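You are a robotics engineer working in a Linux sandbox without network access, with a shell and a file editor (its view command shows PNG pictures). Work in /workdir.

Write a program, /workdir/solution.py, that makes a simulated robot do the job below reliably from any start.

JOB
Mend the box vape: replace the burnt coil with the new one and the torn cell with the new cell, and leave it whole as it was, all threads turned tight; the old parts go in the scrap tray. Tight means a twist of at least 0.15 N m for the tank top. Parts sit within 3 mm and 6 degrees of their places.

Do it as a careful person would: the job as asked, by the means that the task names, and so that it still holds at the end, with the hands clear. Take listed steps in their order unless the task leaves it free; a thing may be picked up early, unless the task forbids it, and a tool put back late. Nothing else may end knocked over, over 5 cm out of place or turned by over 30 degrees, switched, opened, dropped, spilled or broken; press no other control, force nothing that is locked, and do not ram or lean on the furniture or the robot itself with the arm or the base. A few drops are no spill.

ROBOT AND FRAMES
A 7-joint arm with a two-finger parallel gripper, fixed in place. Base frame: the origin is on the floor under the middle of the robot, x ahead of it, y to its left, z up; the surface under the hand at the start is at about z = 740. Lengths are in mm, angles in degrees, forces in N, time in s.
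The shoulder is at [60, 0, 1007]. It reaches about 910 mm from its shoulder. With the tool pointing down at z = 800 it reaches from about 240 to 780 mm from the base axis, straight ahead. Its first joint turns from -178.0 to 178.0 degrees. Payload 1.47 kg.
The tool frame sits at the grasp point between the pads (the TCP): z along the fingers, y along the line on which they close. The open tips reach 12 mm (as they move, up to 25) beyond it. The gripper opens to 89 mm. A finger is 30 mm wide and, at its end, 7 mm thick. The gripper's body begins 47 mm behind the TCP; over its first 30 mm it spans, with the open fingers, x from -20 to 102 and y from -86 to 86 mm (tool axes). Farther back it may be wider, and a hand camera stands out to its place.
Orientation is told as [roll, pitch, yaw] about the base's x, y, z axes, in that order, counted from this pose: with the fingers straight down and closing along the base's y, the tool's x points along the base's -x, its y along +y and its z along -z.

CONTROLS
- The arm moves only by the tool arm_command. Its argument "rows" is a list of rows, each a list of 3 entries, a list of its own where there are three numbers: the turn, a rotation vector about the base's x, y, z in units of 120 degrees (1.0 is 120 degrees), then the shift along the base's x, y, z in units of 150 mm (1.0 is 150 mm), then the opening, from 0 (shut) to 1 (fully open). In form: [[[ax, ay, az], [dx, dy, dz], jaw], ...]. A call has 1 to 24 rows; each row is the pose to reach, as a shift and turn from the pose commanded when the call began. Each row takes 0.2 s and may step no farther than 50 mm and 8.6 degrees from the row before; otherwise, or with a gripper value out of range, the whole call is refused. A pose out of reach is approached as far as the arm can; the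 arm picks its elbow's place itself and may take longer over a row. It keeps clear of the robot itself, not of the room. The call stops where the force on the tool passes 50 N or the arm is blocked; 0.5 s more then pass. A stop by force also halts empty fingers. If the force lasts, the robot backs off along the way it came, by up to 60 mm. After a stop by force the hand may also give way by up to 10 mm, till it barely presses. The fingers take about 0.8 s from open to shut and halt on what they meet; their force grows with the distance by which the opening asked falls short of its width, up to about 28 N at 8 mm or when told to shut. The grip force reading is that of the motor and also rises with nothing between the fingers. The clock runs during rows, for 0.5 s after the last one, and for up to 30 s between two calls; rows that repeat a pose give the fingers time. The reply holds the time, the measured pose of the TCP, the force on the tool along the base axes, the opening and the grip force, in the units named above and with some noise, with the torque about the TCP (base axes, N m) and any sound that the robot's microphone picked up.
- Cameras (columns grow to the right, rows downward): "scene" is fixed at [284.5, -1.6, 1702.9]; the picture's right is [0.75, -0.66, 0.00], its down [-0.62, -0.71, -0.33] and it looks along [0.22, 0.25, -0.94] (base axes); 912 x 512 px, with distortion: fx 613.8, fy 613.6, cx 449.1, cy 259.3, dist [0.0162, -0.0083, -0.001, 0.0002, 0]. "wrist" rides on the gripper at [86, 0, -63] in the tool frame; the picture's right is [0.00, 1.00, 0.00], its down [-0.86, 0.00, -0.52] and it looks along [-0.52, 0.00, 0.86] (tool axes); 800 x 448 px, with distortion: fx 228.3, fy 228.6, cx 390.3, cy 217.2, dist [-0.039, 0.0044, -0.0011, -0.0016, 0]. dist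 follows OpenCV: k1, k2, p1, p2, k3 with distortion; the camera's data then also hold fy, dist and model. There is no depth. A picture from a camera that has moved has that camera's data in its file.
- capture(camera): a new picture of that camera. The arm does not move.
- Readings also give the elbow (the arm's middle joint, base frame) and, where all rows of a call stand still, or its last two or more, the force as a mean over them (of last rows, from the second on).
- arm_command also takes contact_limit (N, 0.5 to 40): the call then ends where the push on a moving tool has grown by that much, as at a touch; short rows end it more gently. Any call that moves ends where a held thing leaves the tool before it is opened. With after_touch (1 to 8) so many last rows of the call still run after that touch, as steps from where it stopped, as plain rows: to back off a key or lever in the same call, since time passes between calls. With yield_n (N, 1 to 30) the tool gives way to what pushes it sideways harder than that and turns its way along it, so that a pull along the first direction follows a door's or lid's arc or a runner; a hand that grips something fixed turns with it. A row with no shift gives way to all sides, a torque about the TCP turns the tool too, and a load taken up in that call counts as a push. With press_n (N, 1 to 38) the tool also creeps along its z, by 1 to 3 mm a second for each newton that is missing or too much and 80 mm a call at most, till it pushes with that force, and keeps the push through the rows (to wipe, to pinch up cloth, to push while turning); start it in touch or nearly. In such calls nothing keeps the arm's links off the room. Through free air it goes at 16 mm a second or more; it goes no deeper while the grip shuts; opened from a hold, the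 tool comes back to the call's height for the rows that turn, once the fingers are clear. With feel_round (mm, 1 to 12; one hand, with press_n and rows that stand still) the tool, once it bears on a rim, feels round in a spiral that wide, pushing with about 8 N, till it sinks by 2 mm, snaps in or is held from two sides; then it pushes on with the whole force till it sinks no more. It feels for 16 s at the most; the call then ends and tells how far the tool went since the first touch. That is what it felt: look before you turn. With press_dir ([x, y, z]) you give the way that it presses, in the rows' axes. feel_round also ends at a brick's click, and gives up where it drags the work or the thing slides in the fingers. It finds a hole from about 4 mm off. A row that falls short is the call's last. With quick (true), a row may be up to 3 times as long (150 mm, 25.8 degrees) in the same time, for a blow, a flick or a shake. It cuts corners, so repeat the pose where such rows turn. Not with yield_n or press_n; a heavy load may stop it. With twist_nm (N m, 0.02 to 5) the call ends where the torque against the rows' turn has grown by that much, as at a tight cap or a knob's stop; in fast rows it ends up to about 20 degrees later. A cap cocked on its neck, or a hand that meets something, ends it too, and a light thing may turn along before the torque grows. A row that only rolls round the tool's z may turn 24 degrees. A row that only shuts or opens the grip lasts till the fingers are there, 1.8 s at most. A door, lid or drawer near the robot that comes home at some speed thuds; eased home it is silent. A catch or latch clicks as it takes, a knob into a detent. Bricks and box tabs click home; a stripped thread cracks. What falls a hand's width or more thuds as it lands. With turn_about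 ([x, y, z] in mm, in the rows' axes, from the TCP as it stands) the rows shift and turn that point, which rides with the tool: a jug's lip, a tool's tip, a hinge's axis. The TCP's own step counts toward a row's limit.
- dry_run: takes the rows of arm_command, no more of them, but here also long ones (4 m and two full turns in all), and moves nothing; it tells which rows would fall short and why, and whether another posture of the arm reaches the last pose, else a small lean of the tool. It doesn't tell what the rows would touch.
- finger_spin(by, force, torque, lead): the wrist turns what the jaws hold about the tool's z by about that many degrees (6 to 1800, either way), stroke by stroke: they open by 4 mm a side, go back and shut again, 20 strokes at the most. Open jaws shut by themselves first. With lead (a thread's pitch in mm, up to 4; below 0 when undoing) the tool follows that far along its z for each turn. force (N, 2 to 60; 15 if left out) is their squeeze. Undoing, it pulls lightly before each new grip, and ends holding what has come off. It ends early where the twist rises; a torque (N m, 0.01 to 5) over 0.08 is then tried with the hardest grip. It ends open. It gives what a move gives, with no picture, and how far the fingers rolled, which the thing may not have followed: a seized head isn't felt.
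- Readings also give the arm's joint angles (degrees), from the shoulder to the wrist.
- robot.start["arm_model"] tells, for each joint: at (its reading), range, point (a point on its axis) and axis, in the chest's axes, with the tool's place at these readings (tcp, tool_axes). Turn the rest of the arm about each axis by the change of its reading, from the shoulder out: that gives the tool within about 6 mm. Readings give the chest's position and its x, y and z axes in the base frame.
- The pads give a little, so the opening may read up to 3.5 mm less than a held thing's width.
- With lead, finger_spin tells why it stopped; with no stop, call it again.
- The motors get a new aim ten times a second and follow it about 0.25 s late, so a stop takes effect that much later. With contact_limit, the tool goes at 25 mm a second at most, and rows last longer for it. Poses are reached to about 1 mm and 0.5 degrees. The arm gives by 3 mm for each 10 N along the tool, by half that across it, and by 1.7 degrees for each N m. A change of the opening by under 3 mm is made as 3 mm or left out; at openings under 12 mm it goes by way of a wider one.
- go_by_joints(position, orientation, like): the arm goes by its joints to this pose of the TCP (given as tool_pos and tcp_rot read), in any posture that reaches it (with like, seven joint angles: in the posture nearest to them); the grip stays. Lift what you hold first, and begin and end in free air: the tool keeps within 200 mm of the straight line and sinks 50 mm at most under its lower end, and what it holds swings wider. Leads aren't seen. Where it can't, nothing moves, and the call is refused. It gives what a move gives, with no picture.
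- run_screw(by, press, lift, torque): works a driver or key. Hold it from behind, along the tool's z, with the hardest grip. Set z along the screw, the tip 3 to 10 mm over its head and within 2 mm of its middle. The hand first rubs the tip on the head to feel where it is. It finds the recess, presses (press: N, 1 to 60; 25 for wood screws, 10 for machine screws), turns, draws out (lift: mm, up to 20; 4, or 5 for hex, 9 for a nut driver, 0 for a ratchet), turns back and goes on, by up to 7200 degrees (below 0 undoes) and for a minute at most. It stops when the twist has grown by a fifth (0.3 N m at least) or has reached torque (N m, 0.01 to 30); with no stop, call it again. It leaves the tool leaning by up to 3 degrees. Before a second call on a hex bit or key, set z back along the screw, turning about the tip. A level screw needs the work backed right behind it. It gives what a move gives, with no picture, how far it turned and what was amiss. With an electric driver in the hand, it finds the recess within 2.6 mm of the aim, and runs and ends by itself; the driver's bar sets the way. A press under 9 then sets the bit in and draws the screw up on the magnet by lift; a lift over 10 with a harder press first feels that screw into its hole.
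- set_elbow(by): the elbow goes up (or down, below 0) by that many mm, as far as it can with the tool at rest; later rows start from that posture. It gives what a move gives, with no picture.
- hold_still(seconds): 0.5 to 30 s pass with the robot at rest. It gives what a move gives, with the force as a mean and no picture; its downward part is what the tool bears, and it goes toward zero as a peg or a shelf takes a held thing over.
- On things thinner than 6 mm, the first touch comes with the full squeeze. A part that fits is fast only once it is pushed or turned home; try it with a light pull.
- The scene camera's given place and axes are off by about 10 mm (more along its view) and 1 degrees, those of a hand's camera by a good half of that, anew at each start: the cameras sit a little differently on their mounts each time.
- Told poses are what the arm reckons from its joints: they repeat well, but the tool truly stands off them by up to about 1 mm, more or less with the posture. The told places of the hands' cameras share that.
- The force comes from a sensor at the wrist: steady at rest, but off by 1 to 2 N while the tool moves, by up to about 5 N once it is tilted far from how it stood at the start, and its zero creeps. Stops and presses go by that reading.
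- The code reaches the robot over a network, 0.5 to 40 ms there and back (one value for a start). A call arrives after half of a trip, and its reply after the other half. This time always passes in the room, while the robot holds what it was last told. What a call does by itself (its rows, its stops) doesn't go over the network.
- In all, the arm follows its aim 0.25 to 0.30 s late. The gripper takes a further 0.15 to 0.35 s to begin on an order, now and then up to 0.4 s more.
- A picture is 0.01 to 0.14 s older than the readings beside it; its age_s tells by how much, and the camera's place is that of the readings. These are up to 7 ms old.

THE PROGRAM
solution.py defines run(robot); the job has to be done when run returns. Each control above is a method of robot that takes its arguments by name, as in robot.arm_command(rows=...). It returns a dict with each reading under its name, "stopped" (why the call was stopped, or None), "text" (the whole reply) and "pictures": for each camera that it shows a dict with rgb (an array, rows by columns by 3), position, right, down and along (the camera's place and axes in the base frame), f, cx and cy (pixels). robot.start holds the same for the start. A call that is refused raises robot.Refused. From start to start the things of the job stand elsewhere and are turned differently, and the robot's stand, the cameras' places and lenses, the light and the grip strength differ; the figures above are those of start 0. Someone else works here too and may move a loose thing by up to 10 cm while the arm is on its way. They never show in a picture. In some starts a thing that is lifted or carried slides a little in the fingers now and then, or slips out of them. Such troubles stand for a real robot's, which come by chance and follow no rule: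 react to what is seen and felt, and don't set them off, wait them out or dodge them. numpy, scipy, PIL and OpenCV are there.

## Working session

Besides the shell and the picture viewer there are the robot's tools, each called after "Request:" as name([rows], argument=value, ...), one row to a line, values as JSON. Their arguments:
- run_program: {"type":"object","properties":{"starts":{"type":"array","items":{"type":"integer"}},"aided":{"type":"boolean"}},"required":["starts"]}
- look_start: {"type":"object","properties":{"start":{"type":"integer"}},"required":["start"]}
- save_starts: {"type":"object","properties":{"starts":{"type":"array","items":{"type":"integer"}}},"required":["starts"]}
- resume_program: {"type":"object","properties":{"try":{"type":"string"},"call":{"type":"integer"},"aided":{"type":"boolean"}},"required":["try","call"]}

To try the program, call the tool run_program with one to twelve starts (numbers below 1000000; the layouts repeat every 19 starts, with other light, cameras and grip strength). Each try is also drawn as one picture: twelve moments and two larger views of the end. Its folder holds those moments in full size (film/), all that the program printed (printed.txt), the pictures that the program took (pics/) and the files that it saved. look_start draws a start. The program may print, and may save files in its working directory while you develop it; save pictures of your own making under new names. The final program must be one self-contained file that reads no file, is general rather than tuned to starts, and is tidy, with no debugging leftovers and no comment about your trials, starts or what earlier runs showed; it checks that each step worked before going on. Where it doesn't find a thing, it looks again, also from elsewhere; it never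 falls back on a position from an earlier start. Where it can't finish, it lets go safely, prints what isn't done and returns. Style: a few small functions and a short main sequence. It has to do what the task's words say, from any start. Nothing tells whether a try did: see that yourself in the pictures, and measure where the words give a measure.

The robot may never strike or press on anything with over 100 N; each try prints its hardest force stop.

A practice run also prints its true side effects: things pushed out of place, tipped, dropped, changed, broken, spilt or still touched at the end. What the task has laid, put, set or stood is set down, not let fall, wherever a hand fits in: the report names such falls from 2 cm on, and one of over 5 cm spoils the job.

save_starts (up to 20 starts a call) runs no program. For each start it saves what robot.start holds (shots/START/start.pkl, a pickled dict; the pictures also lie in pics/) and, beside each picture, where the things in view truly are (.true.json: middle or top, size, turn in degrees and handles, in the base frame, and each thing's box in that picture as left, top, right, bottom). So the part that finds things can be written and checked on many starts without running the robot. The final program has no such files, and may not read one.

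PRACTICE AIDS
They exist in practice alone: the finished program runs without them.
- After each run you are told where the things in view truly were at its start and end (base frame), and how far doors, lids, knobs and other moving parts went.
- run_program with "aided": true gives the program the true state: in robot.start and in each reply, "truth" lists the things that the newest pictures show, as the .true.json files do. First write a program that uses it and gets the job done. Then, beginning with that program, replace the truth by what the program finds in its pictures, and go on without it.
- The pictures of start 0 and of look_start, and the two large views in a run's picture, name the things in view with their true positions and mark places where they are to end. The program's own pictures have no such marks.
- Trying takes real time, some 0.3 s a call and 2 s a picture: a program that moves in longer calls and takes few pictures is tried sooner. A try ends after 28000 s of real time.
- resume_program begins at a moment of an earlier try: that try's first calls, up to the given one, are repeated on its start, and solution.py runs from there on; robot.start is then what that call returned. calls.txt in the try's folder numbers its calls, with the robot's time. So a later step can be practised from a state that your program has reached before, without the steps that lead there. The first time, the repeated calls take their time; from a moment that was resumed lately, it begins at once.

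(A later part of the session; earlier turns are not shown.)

```bash
cd /workdir/dev; cat mk.sh; wc -l p1_vision.py p2_job.py; cat p2_job.py
```

```text
cd /workdir/dev; cat p1_vision.py p2_job.py > sol.py; cat sol.py $1 > ../solution.py; python -m py_compile ../solution.py && wc -l sol.py
  495 p1_vision.py
  657 p2_job.py
 1152 total


# ---------------------------------------------------------------------------- the arm
# A stance is the TCP's x, y, z and the hand's roll, tilt (which raises the camera) and yaw.

RISE = np.array([0, 0, 1.0, 0, 0, 0])
SPIN = np.array([0, 0, 0, 0, 0, 1.0])
SHOULDER = np.array([60, 0, 1007])
WIDE_OPEN = 88.8
PLAY = 14  # how much wider than a part the fingers open
HIGH = 1060
TIP = 25  # how far the fingertips reach beyond the TCP
LEAN = -19  # the tilt at which a lying part is taken; a quarter turn from there stands it up
REGRASP, BLOCKED, OUT_OF_REACH = 400, 500, 1e6  # as costs

Load = namedtuple("Load", "part middle axis")  # a held part, in the tool's axes


class Slip(Trouble):
    """The held part has left the fingers."""


class OutOfReach(Trouble):
    """The arm fell short of where it was sent."""


def tool_axes(stance):
    return Rotation.from_euler("xyz", stance[..., 3:], degrees=True).as_matrix() * [-1, 1, -1]


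def wound(yaw, place):
    """The yaw as the wrist counts it: its range is a full turn from the bearing of the place on."""
    return bearing(place) + (yaw - bearing(place)) % 360


def in_reach(stances):
    along = tool_axes(stances)[..., 2]
    wrist = stances[:, :3] - 247 * along - SHOULDER
    stretch = np.hypot((wrist * along).sum(1), np.linalg.norm(np.cross(wrist, along), axis=1) - 76)
    twist = abs(stances[:, 5] - bearing(stances) - 180)
    # Tilted far, the hand has to point sideways, or the wrist would come down on the table.
    return (stretch > 250) & (stretch < 635) & np.where(stances[:, 4] > 40, abs(twist - 78) < 25, twist < 156)


class Arm:
    """The arm, its latest readings and what it holds."""

    def __init__(self, robot):
        self.robot, self.state = robot, robot.start
        self.opening, self.load = WIDE_OPEN, None

    @property
    def stance(self):
        place, (roll, tilt, yaw) = self.reading("tool_pos"), self.state["tcp_rot"]
        return np.r_[place, roll, tilt, wound(yaw, place)]

    def reading(self, name):
        return np.array(self.state[name], float)

    def heard(self, sound):
        return any(line.startswith("heard") and sound in line for line in self.state["text"].splitlines())

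    def go(self, *way, mm=20, deg=7.5, rest=0, **options):
        """Move through the stances at so many mm and degrees a row; tells whether a stop ended the move."""
        start = self.stance
        way = np.array([start, *way])
        steps = np.linalg.norm(np.diff(way, axis=0).reshape(-1, 2, 3), axis=2)
        marks = np.r_[0, np.cumsum((steps / [mm, deg]).max(1) + 1e-6)]
        way = interpolate.interp1d(marks, way, axis=0)(np.linspace(0, marks[-1], int(marks[-1]) + 2)[1:])
        for batch in np.array_split(way, np.ceil(len(way) / min(22, 170 // deg))):
            turns = Rotation.from_matrix(tool_axes(batch) @ tool_axes(start).T).as_rotvec(degrees=True)
            rows = [[list(turn / 120), list(shift / 150), self.opening / WIDE_OPEN]
                    for turn, shift in zip(turns, batch[:, :3] - start[:3])]
            self.state = self.robot.arm_command(rows=rows + rows[-1:] * rest, **options)
            start, stopped = batch[-1], self.state["stopped"]
            if self.load and (self.state["grip_width"] < 5 or "left the tool" in (stopped or "")):
                self.load = None
                raise Slip("a part slipped from the fingers")
            if stopped and not options:
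                raise Trouble("the arm was stopped on its way")
            if stopped:
                return True
            if "out of reach" in self.state["text"]:
                raise OutOfReach("the arm did not get where it was sent")
        return False

    def swing_to(self, place, twist):
        """Go high over a place by the joints, into the arm's plain posture."""
        side = bearing(place)
        with suppress(OutOfReach):
            self.shift(RISE * max(HIGH - self.stance[2], 0))
        self.state = self.robot.go_by_joints(position=list(at(place, HIGH)), orientation=[0, 0, side + twist],
                                             like=[side, 10, 0, 100, 0, 70, 180 - twist])

    def contorted(self):
        joints = self.reading("joint angles")
        return abs(joints[2]) > 75 or joints[5] < 0 and abs(self.stance[4]) < 10

    def shift(self, by, **options):
        return self.go(self.stance + by, **options)

    def touch(self, height):
        """Go down gently to a height; tells whether something was met."""
        return self.shift(RISE * (height - self.stance[2]), mm=2.5, contact_limit=2.5)

    def grip(self, opening):
        self.opening, self.load = opening, None
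        self.shift(0, rest=1)

    def open_round(self, part):
        self.grip(2 * part.radius + PLAY)

    def release(self):
        self.grip(self.state["grip_width"] + PLAY)

    def seize(self, part, pose):
        """Shut the fingers on a part; tells whether they hold it."""
        opening, axes = self.opening, tool_axes(self.stance)
        self.grip(0)
        width = self.state["grip_width"]
        if not min(2 * part.radius, opening - PLAY) - 2.5 < width < opening - PLAY + 4:
            self.grip(opening)
            return False
        axis = axis_of(pose) @ axes
        axis[1] *= abs(axis[1]) > 0.7 or width > 2 * part.radius + 2.5  # the pads square up a part by its flanks
        self.load = Load(part, (pose[:3] - self.stance[:3]) @ axes * [1, 0, 1], unit(axis))
        return True

    def pieces(self, stances):
        """Points of each piece of the hand and of its load, at each stance."""
        half = (self.state["grip_width"] if self.load else self.opening) / 2
        points = [block((-15, 15), (-half - 7, half + 7), (13, TIP), step=8),
                  block((-15, 15), (-half - 15, half + 15), (-15, 13), step=14),
                  block((-20, 20), (-half - 45, half + 45), (-47, -15), step=16),
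                  block((-22, 22), (-68, 68), (-80, -47), step=17),
                  block((68, 104), (-20, 20), (-80, -47), step=20),  # the camera
                  block((-58, 104), (-25, 25), (-130, -80), step=18),
                  block((-50, 50), (-68, 68), (-280, -80), step=25)]
        if self.load:
            part, middle, axis = self.load
            side = unit(np.cross(axis, [1, 1, 1]))
            points += [middle + part.edges[:, 0] @ [np.cross(side, axis), side, axis]]
        return [stances[:, None, :3] + each @ tool_axes(stances).transpose(0, 2, 1) for each in points]

    def lowest(self, stance):
        return min(piece[..., 2].min() for piece in self.pieces(stance[None]))


def grasps(part, pose, skew):
    """Stances for taking hold of a loose part, and the cost of each in further handling.

    A lying part is taken by its flanks at a skew of 0, and by its ends at one of 90.
    """
    floor = pose[2] - part.below(pose[4])
    if abs(pose[4]) == 90:
        best, tip = (0 if pose[4] > 0 else LEAN), at(pose, floor + part.bite)
        yaws = [(bearing(pose) + twist, 0) for twist in range(30, 331, 10)]
    elif skew:
        best, tip = 0, at(pose, floor)
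        yaws = [(pose[3] + turn, REGRASP + 5 * min(skew, 90 - skew)) for turn in (skew, -skew, 180 + skew, 180 - skew)]
    else:
        best = LEAN + np.clip(pose[4], 0, 30)
        tip = at(pose[:3] + axis_of(pose) * max(16 - part.height / 2, part.height / 20), floor)
        yaws = [(pose[3] + 180, 0), (pose[3], REGRASP)]
    stances, costs = [], []
    tilts = [(best, 0), (0, 1), (15, 10), (-15, 10), (30, 20), (-28, 30), (39, 70)]
    for (tilt, extra), (yaw, cost), aside in product(tilts, yaws, (0, -9, 9)):
        stance = np.r_[tip, 0, tilt, wound(yaw, tip)]
        across, _, along = tool_axes(stance).T
        lift = max(floor + 1.2 + 15 * abs(across[2]) - tip[2] - aside * across[2], 0)  # to stay off the floor
        if tip[2] + lift < pose[2] + part.below(-pose[4]) - 5:
            stances.append(stance + np.r_[aside * across - TIP * along + lift * UP, 0, 0, 0])
            costs.append(max(cost, REGRASP * bool(extra or aside)) + extra + 6 * abs(aside))
    return np.array(stances), np.array(costs)


def righting_tilt(load):
    """The tilt at which the held part stands upright, or else comes closest to that by quarter turns."""
    upright = np.degrees(np.arctan2(load.axis[0], -load.axis[2]))
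    tilts = (upright + np.array([0, -90, 90, 180]) + 180) % 360 - 180
    return tilts[np.argmax((tilts > -32) & (tilts < 76))]


# ---------------------------------------------------------------------------- the job

SCRAP = (OLD_COIL, OLD_CELL)
LOOK_HEIGHT = 930
MARGIN = 12  # kept under the hand and its load on the way
LEANING = (-20, 20)  # slopes of a part that rests against something
PITCH = 0.75  # of the tank top's thread, which takes three turns
STROKE = 300
TIGHT = 0.28
PROBES = [np.r_[0.65 * np.sqrt(turn) * heading(137.5 * turn), 0, 0, 0] for turn in range(25)]  # a spiral


class Job:
    """What is known of the vape and the table, and the steps of the work."""

    def __init__(self, robot):
        self.robot, self.arm = robot, Arm(robot)
        self.mount, self.vape, self.map, self.views = np.zeros(6), None, None, []
        self.fitted = {TOP: -3 * PITCH, GLASS: 0, OLD_COIL: 0, CAP: -1, OLD_CELL: 0}  # how far over its seat each is
        self.last_seen, self.blocked = {}, []

    # ---- looking

    def look(self, camera="wrist"):
        return View(self.robot.capture(camera=camera)["pictures"][camera], self.mount * (camera == "wrist"))

    def look_round(self, near):
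        """Take views from all sides of a place, or as close to it as the hand may go; returns their centre."""
        allowed = self.map.grid[~self.map.wide & (abs(apart(self.map.grid, 0 * UP) - 545) < 140)]
        centre = allowed[apart(allowed, near).argmin()]
        turns = list(zip(bearing(centre) + np.arange(36, 360, 72), (25, -25, 0, 25, -25)))
        self.views = []
        for yaw, aside in turns[::1 if self.arm.stance[5] < turns[2][0] else -1]:
            stance = np.r_[at(centre + aside * heading(yaw + 90), LOOK_HEIGHT), 0, 0, yaw]
            self.travel(self.raised(stance[None])[0])
            if not self.arm.load and self.arm.opening != WIDE_OPEN:
                self.arm.grip(WIDE_OPEN)
            self.views.append(self.look())
        return centre

    def survey(self, near):
        centre = self.look_round(near)
        self.map.update(self.views, centre)

    def locate(self):
        """Find the vape, and by it how the hand's camera sits on its mount."""
        guesses = [sight_stand(self.look("scene"), 0 * UP, 840), *(560 * heading(np.array([0, 35, -35, 70, -70])))]
        for guess in (guess for guess in guesses if guess is not None):
            self.arm.swing_to(0.9 * guess, 50)
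            stand = sight_stand(self.look(), guess, 260)
            if stand is not None:
                self.map = Map(stand)
                centre = self.look_round(stand)
                vape, mount, score = fit_vape(self.views, stand)
                if score > 0.35:
                    self.vape, self.mount = vape, mount
                    return self.map.update(self.views, centre)
        raise Trouble("the vape was not found")

    def find(self, part):
        """The pose of a loose part. Looks where it was last seen, then all round the vape."""
        def trust(sighting):
            pose, score = sighting
            failed_grasps = sum(apart(stance, pose) < 40 for stance in self.blocked)
            return score * 0.9 ** failed_grasps if score > 0.8 * part.sure else 0

        checked, sightings = self.stand(0) | (apart(self.map.grid, 0 * UP) > 830), []
        for other in self.last_seen.keys() - {part}:
            checked |= self.map.covered(other.outline(self.last_seen[other]), other.radius)
        ring = at(self.vape, 0) + 230 * heading(self.vape[2] + np.array([180, 240, 300, 0, 120, 60]))
        expected = self.last_seen.get(part, self.vape)
        for centre in [expected, *ring]:
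            for _ in range(3):
                self.survey(centre)
                close = self.map.covered([centre], 16) | self.map.filled & self.map.covered([centre], 50)
                pose, score = search(self.views, part, self.map.places(close & ~checked))
                sightings.append((pose, score))
                if trust(sightings[-1]) > part.sure:
                    return pose
                if part.sure / 2 < score < part.sure and apart(pose, expected) < 80:  # it may lean against something
                    sightings.append(search(self.views, part, self.map.places(self.map.covered([pose], 15)), LEANING))
                checked |= self.map.covered([centre], 35) | self.map.covered([pose], 20)
                farther = self.map.filled & self.map.covered([centre], 350)
                centre, score = search(self.views, part, self.map.places(farther & ~checked))
                if score < part.sure / 2:
                    break
            if max(map(trust, sightings)) > part.sure:
                break
        if not any(map(trust, sightings)):
            raise Trouble(f"the {part.name} was not found")
        return max(sightings, key=trust)[0]

    def find_spares(self):
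        for part in (NEW_COIL, NEW_CELL):
            self.last_seen[part] = self.find(part)

    # ---- getting about

    def stand(self, box):
        """The squares that one of the stand's boxes covers."""
        local = abs((self.map.grid - at(self.vape, 0)) @ about_z(self.vape[2]))
        return (local[..., :2] < np.add(STAND_BOXES[box][:2], 3)).all(-1)

    def vape_heights(self):
        """The heights of the stand and of the vape as it now is."""
        heights = 30 * self.stand(0) + 63 * self.stand(2)
        for part in self.fitted:
            under = self.map.covered([self.over(part, 0)], 18)
            heights[under] = np.maximum(heights[under], part.seat + part.height - TABLE)
        return heights

    def heights(self, without=None):
        """The map's heights, with the vape and the parts that were set down."""
        heights = self.map.heights.copy()
        if without:
            heights[self.map.taken_by(without, self.last_seen[without])] = 0
        for part, pose in self.last_seen.items():
            under = self.map.covered(part.outline(pose), part.radius + 2) & (part is not without)
            heights[under] = np.maximum(heights[under], 2 * part.below(pose[4]) + TRAY_FLOOR)
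        return heights if self.vape is None else np.where(self.stand(0), self.vape_heights(), heights)

    def raised(self, stances):
        """The stances, lifted over the things, whose flanks count as steep slopes.

        An empty hand also stays over any part that is not on the map.
        """
        ground = cv2.dilate(self.heights().clip(TRAY_FLOOR if self.arm.load else 65), np.ones((3, 3)))
< truncated lines 316-346 >
...self.vape_heights() + self.map.leaflet)).clip(0).sum(0)
        costs += OUT_OF_REACH * ~(in_reach(stances) & in_reach(stances + 50 * RISE))
        for blocked in self.blocked:
            costs += BLOCKED * (apart(stances, blocked) < 7) * (abs(stances - blocked)[:, 4:] < [10, 25]).all(1)
        return costs

    def over(self, part, height):
        """The stance with the fingertips at a height over the part's seat, and the camera away from the tank."""
        place = at(self.vape, part.seat + height + TIP) + part.station * heading(self.vape[2])
        return np.r_[place, 0, 0, np.clip(wound(self.vape[2] + 180, place), bearing(place) + 30, bearing(place) + 330)]

    def seated(self, part, lift):
        """The pose of a part in the vape."""
        return np.r_[at(self.over(part, 0), part.seat + lift + part.height / 2), 0, 90]

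    # ---- loose parts

    def grasp_for(self, part, pose):
        """Open the fingers for the best grasp of a loose part; returns its stance."""
        options = []
        for skew in (0,) if abs(pose[4]) == 90 else (0, 18, 36, 72, 90):
            self.arm.opening = min(heading(skew) @ [2 * part.radius, part.height, 0] + PLAY, WIDE_OPEN)
            stances, costs = grasps(part, pose, skew)
            options += zip(costs + self.rate(stances, without=part), stances, repeat(self.arm.opening))
        cost, stance, opening = min(options, key=lambda option: option[0])
        if cost > OUT_OF_REACH / 2:
            raise Trouble(f"the {part.name} is out of reach")
        self.arm.grip(opening)
        return stance

    def pick(self, part):
        """Take hold of a part that stands or lies loose, after a look from close by; tells whether that worked."""
        pose = self.last_seen[part] = self.find(part)
        if self.blocked and self.make_room(part, pose):
            return False
        for _ in range(2):
            stance = self.grasp_for(part, pose)
            hover = stance + RISE * (pose[2] + part.below(-pose[4]) + 10 - self.arm.lowest(stance))
            if not self.travel(hover):
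                return False
            seen, score = refine_either_way([self.look()], part, pose)
            if score < 0.3 * part.sure:  # moved, or hidden from this side
                break
            if axis_of(seen) @ axis_of(pose) > 0:
                return self.close_on(part, pose, stance[2])
            pose = self.last_seen[part] = end_for_end(pose)
        self.blocked.append(hover)
        return False

    def make_room(self, part, pose):
        """Move aside a taller part that stands close to this one; tells whether there was one."""
        for other, there in self.last_seen.items():
            if there[2] > pose[2] + 2 and apart(part.outline(pose), there).min() < part.radius + other.radius + 30:
                self.bring(other, self.put)
                return True
        return False

    def close_on(self, part, pose, height):
        """Go down round a loose part and seize it; tells whether that worked."""
        hover = self.arm.stance
        self.arm.touch(height)
        if self.arm.stance[2] > height + 4.5 or not self.arm.seize(part, pose):
            self.blocked.append(hover)
            self.arm.go(hover, mm=8)
            return False
        del self.last_seen[part]
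        self.map.heights[self.map.taken_by(part, pose)] = 0
        return True

    def spot_for(self, load, scrap):
        """The stance for setting the load down: in the tray as it is, or on the table and as upright as can be."""
        room = within((self.map.tray_floor if scrap else self.map.bare) & (self.heights() == 0))[::4, ::4]
        spots = self.map.grid[::4, ::4][room > 0] + UP * TRAY_FLOOR * scrap
        costs = 8 * np.maximum(55 - room[room > 0], 0) + apart(spots, self.vape) + 0.5 * apart(spots, self.arm.stance)
        costs += 3 * np.maximum(apart(spots, 0 * UP) - 650, 0)
        tilt = self.arm.stance[4] if scrap or load.axis[1] else righting_tilt(load)
        best = np.repeat(np.argsort(costs)[:150], 15)
        stances = np.zeros((len(best), 6))
        stances[:, 4], stances[:, 5] = tilt, bearing(spots[best]) + np.resize(np.arange(40, 321, 20), len(best))
        stances[:, :3] = spots[best] - tool_axes(stances) @ load.middle
        stances[:, 2] += spots[0, 2] - self.arm.lowest(stances[0])
        costs, axes = costs[best] + self.rate(stances), tool_axes(stances) @ load.axis
        if not scrap and axes[0, 2] < 0.5:  # it will lie, so there must be room for the grasp that stands it up
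            yaws = wound(bearing(axes) + 180, stances)
            costs += self.rate(np.c_[spots[best] + 30 * UP, np.tile([0, LEAN], (len(best), 1)), yaws]) / 2
        return stances[costs.argmin()]

    def put(self, part):
        """Set the held part down: an old one in the scrap tray, any other on a free spot."""
        load, scrap = self.arm.load, part in SCRAP
        for slack in (3, 3, 40):
            stance = self.spot_for(load, scrap)
            down = not self.travel(stance + 20 * RISE) or self.arm.touch(stance[2] - 30)
            aside, above = apart(self.arm.stance, stance), self.arm.stance[2] - stance[2]
            if down and aside < 5 and above < slack + abs(stance[4]) / 20:
                break
            self.blocked.append(stance)
            self.survey(stance)
        else:
            raise Trouble(f"there is no place for the {part.name}")
        middle, axis = np.array([load.middle, load.axis]) @ tool_axes(stance).T
        self.last_seen[part] = np.r_[stance[:3] + middle, bearing(axis), np.degrees(np.arcsin(axis[2]))]
        self.arm.release()
        self.arm.shift(RISE * (part.height + 10), mm=10)
        return True

    # ---- parts in the vape

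    def feel(self, part):
        """How far over its seat the part stands in the vape, or None if it is not there."""
        home = self.over(part, part.height)
        self.travel(home + RISE * (part.depth + 8))
        self.arm.grip(0)
        touched = self.arm.touch(home[2] - 4)
        lift = self.arm.stance[2] - home[2]
        self.arm.shift(RISE * 12)
        return lift if touched else None

    def take(self, part, lift):
        """Take a part out of the vape, where it stands so far over its seat; tells whether that worked."""
        self.survey(self.vape)
        self.arm.open_round(part)
        stance, hover = self.over(part, part.bite + lift), self.over(part, part.height + lift + 10)
        if not self.travel(hover) or self.arm.touch(stance[2]) or not self.arm.seize(part, self.seated(part, lift)):
            self.arm.go(hover, mm=8)
            return False
        if part is TOP:
            self.unscrew(lift)
        if part is CAP and part in self.fitted:
            self.pop()
        self.fitted.pop(part, None)
        self.arm.go(np.r_[self.over(part, part.bite + part.depth + 5)[:5], self.arm.stance[5]], mm=8)
        return True

    def seat(self, part):
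        """Put the held part in its seat; tells whether it sits. If it cannot go in as it is held, it is set down."""
        load, home = self.arm.load, self.over(part, 0)
        home[:3] = self.seated(part, 0)[:3] - tool_axes(home) @ load.middle
        entry = home + RISE * (part.depth + 5)
        if load.axis[2] < -0.998 and abs(load.middle[0]) < 4 and self.travel(entry):
            for probe in PROBES:
                self.arm.go(entry + probe, mm=8)
                if not self.arm.touch(home[2] - 8):
                    break
                if self.arm.stance[2] < home[2] + part.slack:
                    return self.leave(part)
                self.arm.shift(RISE * 3)
            self.arm.go(entry)
        self.put(part)
        return False

    def leave(self, part):
        """Let go of a part in the vape and feel whether it sits."""
        self.arm.release()
        self.arm.go(self.over(part, part.height + 12), mm=10)
        self.fitted[part] = 0
        lift = self.fitted[part] = self.feel(part)
        if lift is None or lift > 1.6:
            del self.fitted[part]
            self.last_seen[part] = self.seated(part, 0)
        return part in self.fitted

    # ---- the thread and the snap fit

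    def regrip(self, twist, lift):
        """Take a new grip on the tank top, with the wrist so far along its range."""
        stance = self.over(TOP, TOP.bite + lift)
        stance[5] = bearing(stance) + twist
        self.arm.open_round(TOP)
        self.arm.shift(SPIN * (stance[5] - self.arm.stance[5]), deg=22)
        self.arm.go(stance)
        if not self.arm.seize(TOP, self.seated(TOP, lift)):
            raise Trouble("the tank top is not where it should be")

    def unscrew(self, lift):
        """Turn the tank top till a light pull no longer has the vape's weight on it."""
        rise = PITCH * STROKE / 360
        for _ in range(7):
            self.regrip(30, min(lift, 0))
            self.arm.shift(RISE * rise + SPIN * STROKE, deg=22)
            lift += rise
            if lift > 0:
                before = self.arm.stance
                self.arm.shift(RISE * 4, mm=2, rest=1)
                if self.arm.reading("ft_force")[2] > -1.5:
                    return
                self.arm.go(before)
        raise Trouble("the tank top does not come off")

    def screw(self):
        """Turn the tank top down, slowly toward the end of its thread, and then tight."""
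        sink = PITCH * STROKE / 360
        self.arm.open_round(TOP)
        self.arm.go(self.over(TOP, TOP.bite), mm=8)
        for stroke in range(7):
            self.regrip(330, max(-sink * stroke, -3 * PITCH))
            self.arm.shift(-RISE)
            pace = dict(deg=22, twist_nm=0.2) if stroke < 3 else dict(deg=4, twist_nm=0.12)
            if self.arm.shift(-RISE * sink - SPIN * STROKE, **pace):
                break
        self.tighten()
        lift = self.feel(TOP)
        if lift is not None and lift > self.fitted[TOP] - PITCH:
            raise Trouble("the tank top jams before it is down")

    def tighten(self):
        """Turn the tank top on in small steps till the twist is well over what the job asks."""
        self.regrip(120, -3 * PITCH)
        for _ in range(30):
            self.arm.shift(-2 * SPIN)
            if self.arm.reading("moment")[2] > TIGHT:
                self.arm.release()
                return self.arm.shift(RISE * 40, mm=10)
        raise Trouble("the tank top does not get tight")

    def pop(self):
        """Cant the cap so that the vape jams in its stand, and pull till the cap comes loose."""
        arm, yaw = self.arm, self.arm.stance[5]
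        side, axis = heading(yaw - 90), heading(yaw)
        force, moment = arm.reading("ft_force"), arm.reading("moment")
        arm.shift(RISE * 1.5)
        for _ in range(30):
            push = (force - arm.reading("ft_force")) @ side
            cant = (moment - arm.reading("moment")) @ axis + 0.015 * push
            if push > 7 and cant > 0.1:
                break
            arm.shift(np.r_[side * np.clip((8 - push) * 0.15, -1, 1), np.clip((0.3 - cant) * 1.5, -0.7, 0.7), 0, 0],
                      turn_about=[0, 0, -90])
        for _ in range(15):
            arm.shift(np.r_[-tool_axes(arm.stance)[:, 2], 0, 0, 0])
            if arm.heard("pop"):
                return arm.go(self.over(CAP, CAP.bite + 9), mm=2, deg=1)
        raise Trouble("the cell cap does not come off")

    def press(self):
        """Press the cap with the shut fingertips till it snaps home."""
        self.arm.touch(self.over(CAP, CAP.height - 4)[2])
        for _ in range(25):
            self.arm.shift(-1.5 * RISE)
            snapped = self.arm.heard("snap")
            if snapped or self.arm.reading("ft_force")[2] > 41:
                break
        self.arm.shift(RISE * 40, mm=4)
        if not snapped:
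            raise Trouble("the cell cap does not snap home")

    # ---- whole steps

    def grasp(self, part):
        """Take hold of a part, wherever it is; tells whether that worked."""
        lift = self.fitted.get(part)
        if lift is None and part in self.last_seen and apart(self.last_seen[part], self.over(part, 0)) < 30:
            lift = self.feel(part)
        if lift is None:
            return self.pick(part)
        self.last_seen.pop(part, None)
        return self.take(part, lift)

    def bring(self, part, deliver):
        """Grasp a part and deliver it, anew if it slips or has been moved."""
        self.blocked = []
        for _ in range(16):
            try:
                if self.grasp(part) and deliver(part) or len(self.blocked) > 2 and self.scrapped(part):
                    return
            except Slip:
                self.last_seen[part] = np.r_[self.arm.stance[:3], 0, 90]
        raise Trouble(f"the {part.name} could not be brought to its place")

    def scrapped(self, part):
        return part in SCRAP and part in self.last_seen and self.map.tray[self.map.squares(self.last_seen[part])]

    def check_scrap(self):
        for part in SCRAP:
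            self.blocked = []
            self.last_seen[part] = self.find(part)
            if not self.scrapped(part):
                self.bring(part, self.put)

    def let_go(self):
        """Set down what is held and lift the hand clear."""
        with suppress(Trouble, self.robot.Refused):
            if self.arm.load and self.arm.load.part not in self.fitted:
                self.put(self.arm.load.part)
        with suppress(Trouble, self.robot.Refused):
            if self.arm.load:
                self.arm.touch(TABLE + TIP)
                self.arm.release()
            self.arm.shift(RISE * max(LOOK_HEIGHT - self.arm.stance[2], 0), mm=10)


def run(robot):
    job = Job(robot)
    steps = [
        ("find the vape", job.locate),
        ("find the new coil and the new cell", job.find_spares),
        ("unscrew the tank top", lambda: job.bring(TOP, job.put)),
        ("lift off the glass", lambda: job.bring(GLASS, job.put)),
        ("scrap the burnt coil", lambda: job.bring(OLD_COIL, job.put)),
        ("fit the new coil", lambda: job.bring(NEW_COIL, job.seat)),
        ("fit the glass", lambda: job.bring(GLASS, job.seat)),
        ("fit the tank top", lambda: job.bring(TOP, job.seat)),
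        ("turn it tight", job.screw),
        ("pull off the cell cap", lambda: job.bring(CAP, job.put)),
        ("scrap the torn cell", lambda: job.bring(OLD_CELL, job.put)),
        ("fit the new cell", lambda: job.bring(NEW_CELL, job.seat)),
        ("fit the cell cap", lambda: job.bring(CAP, job.seat)),
        ("press it home", job.press),
        ("check that the old parts are in the tray", job.check_scrap),
    ]
    for done, (_, step) in enumerate(steps):
        try:
            step()
        except (Trouble, robot.Refused) as trouble:
            print(f"Stopped: {trouble}. Not done:", "; ".join(name for name, _ in steps[done:]))
            return job.let_go()
    print("The vape is mended and the old parts are in the scrap tray.")
```

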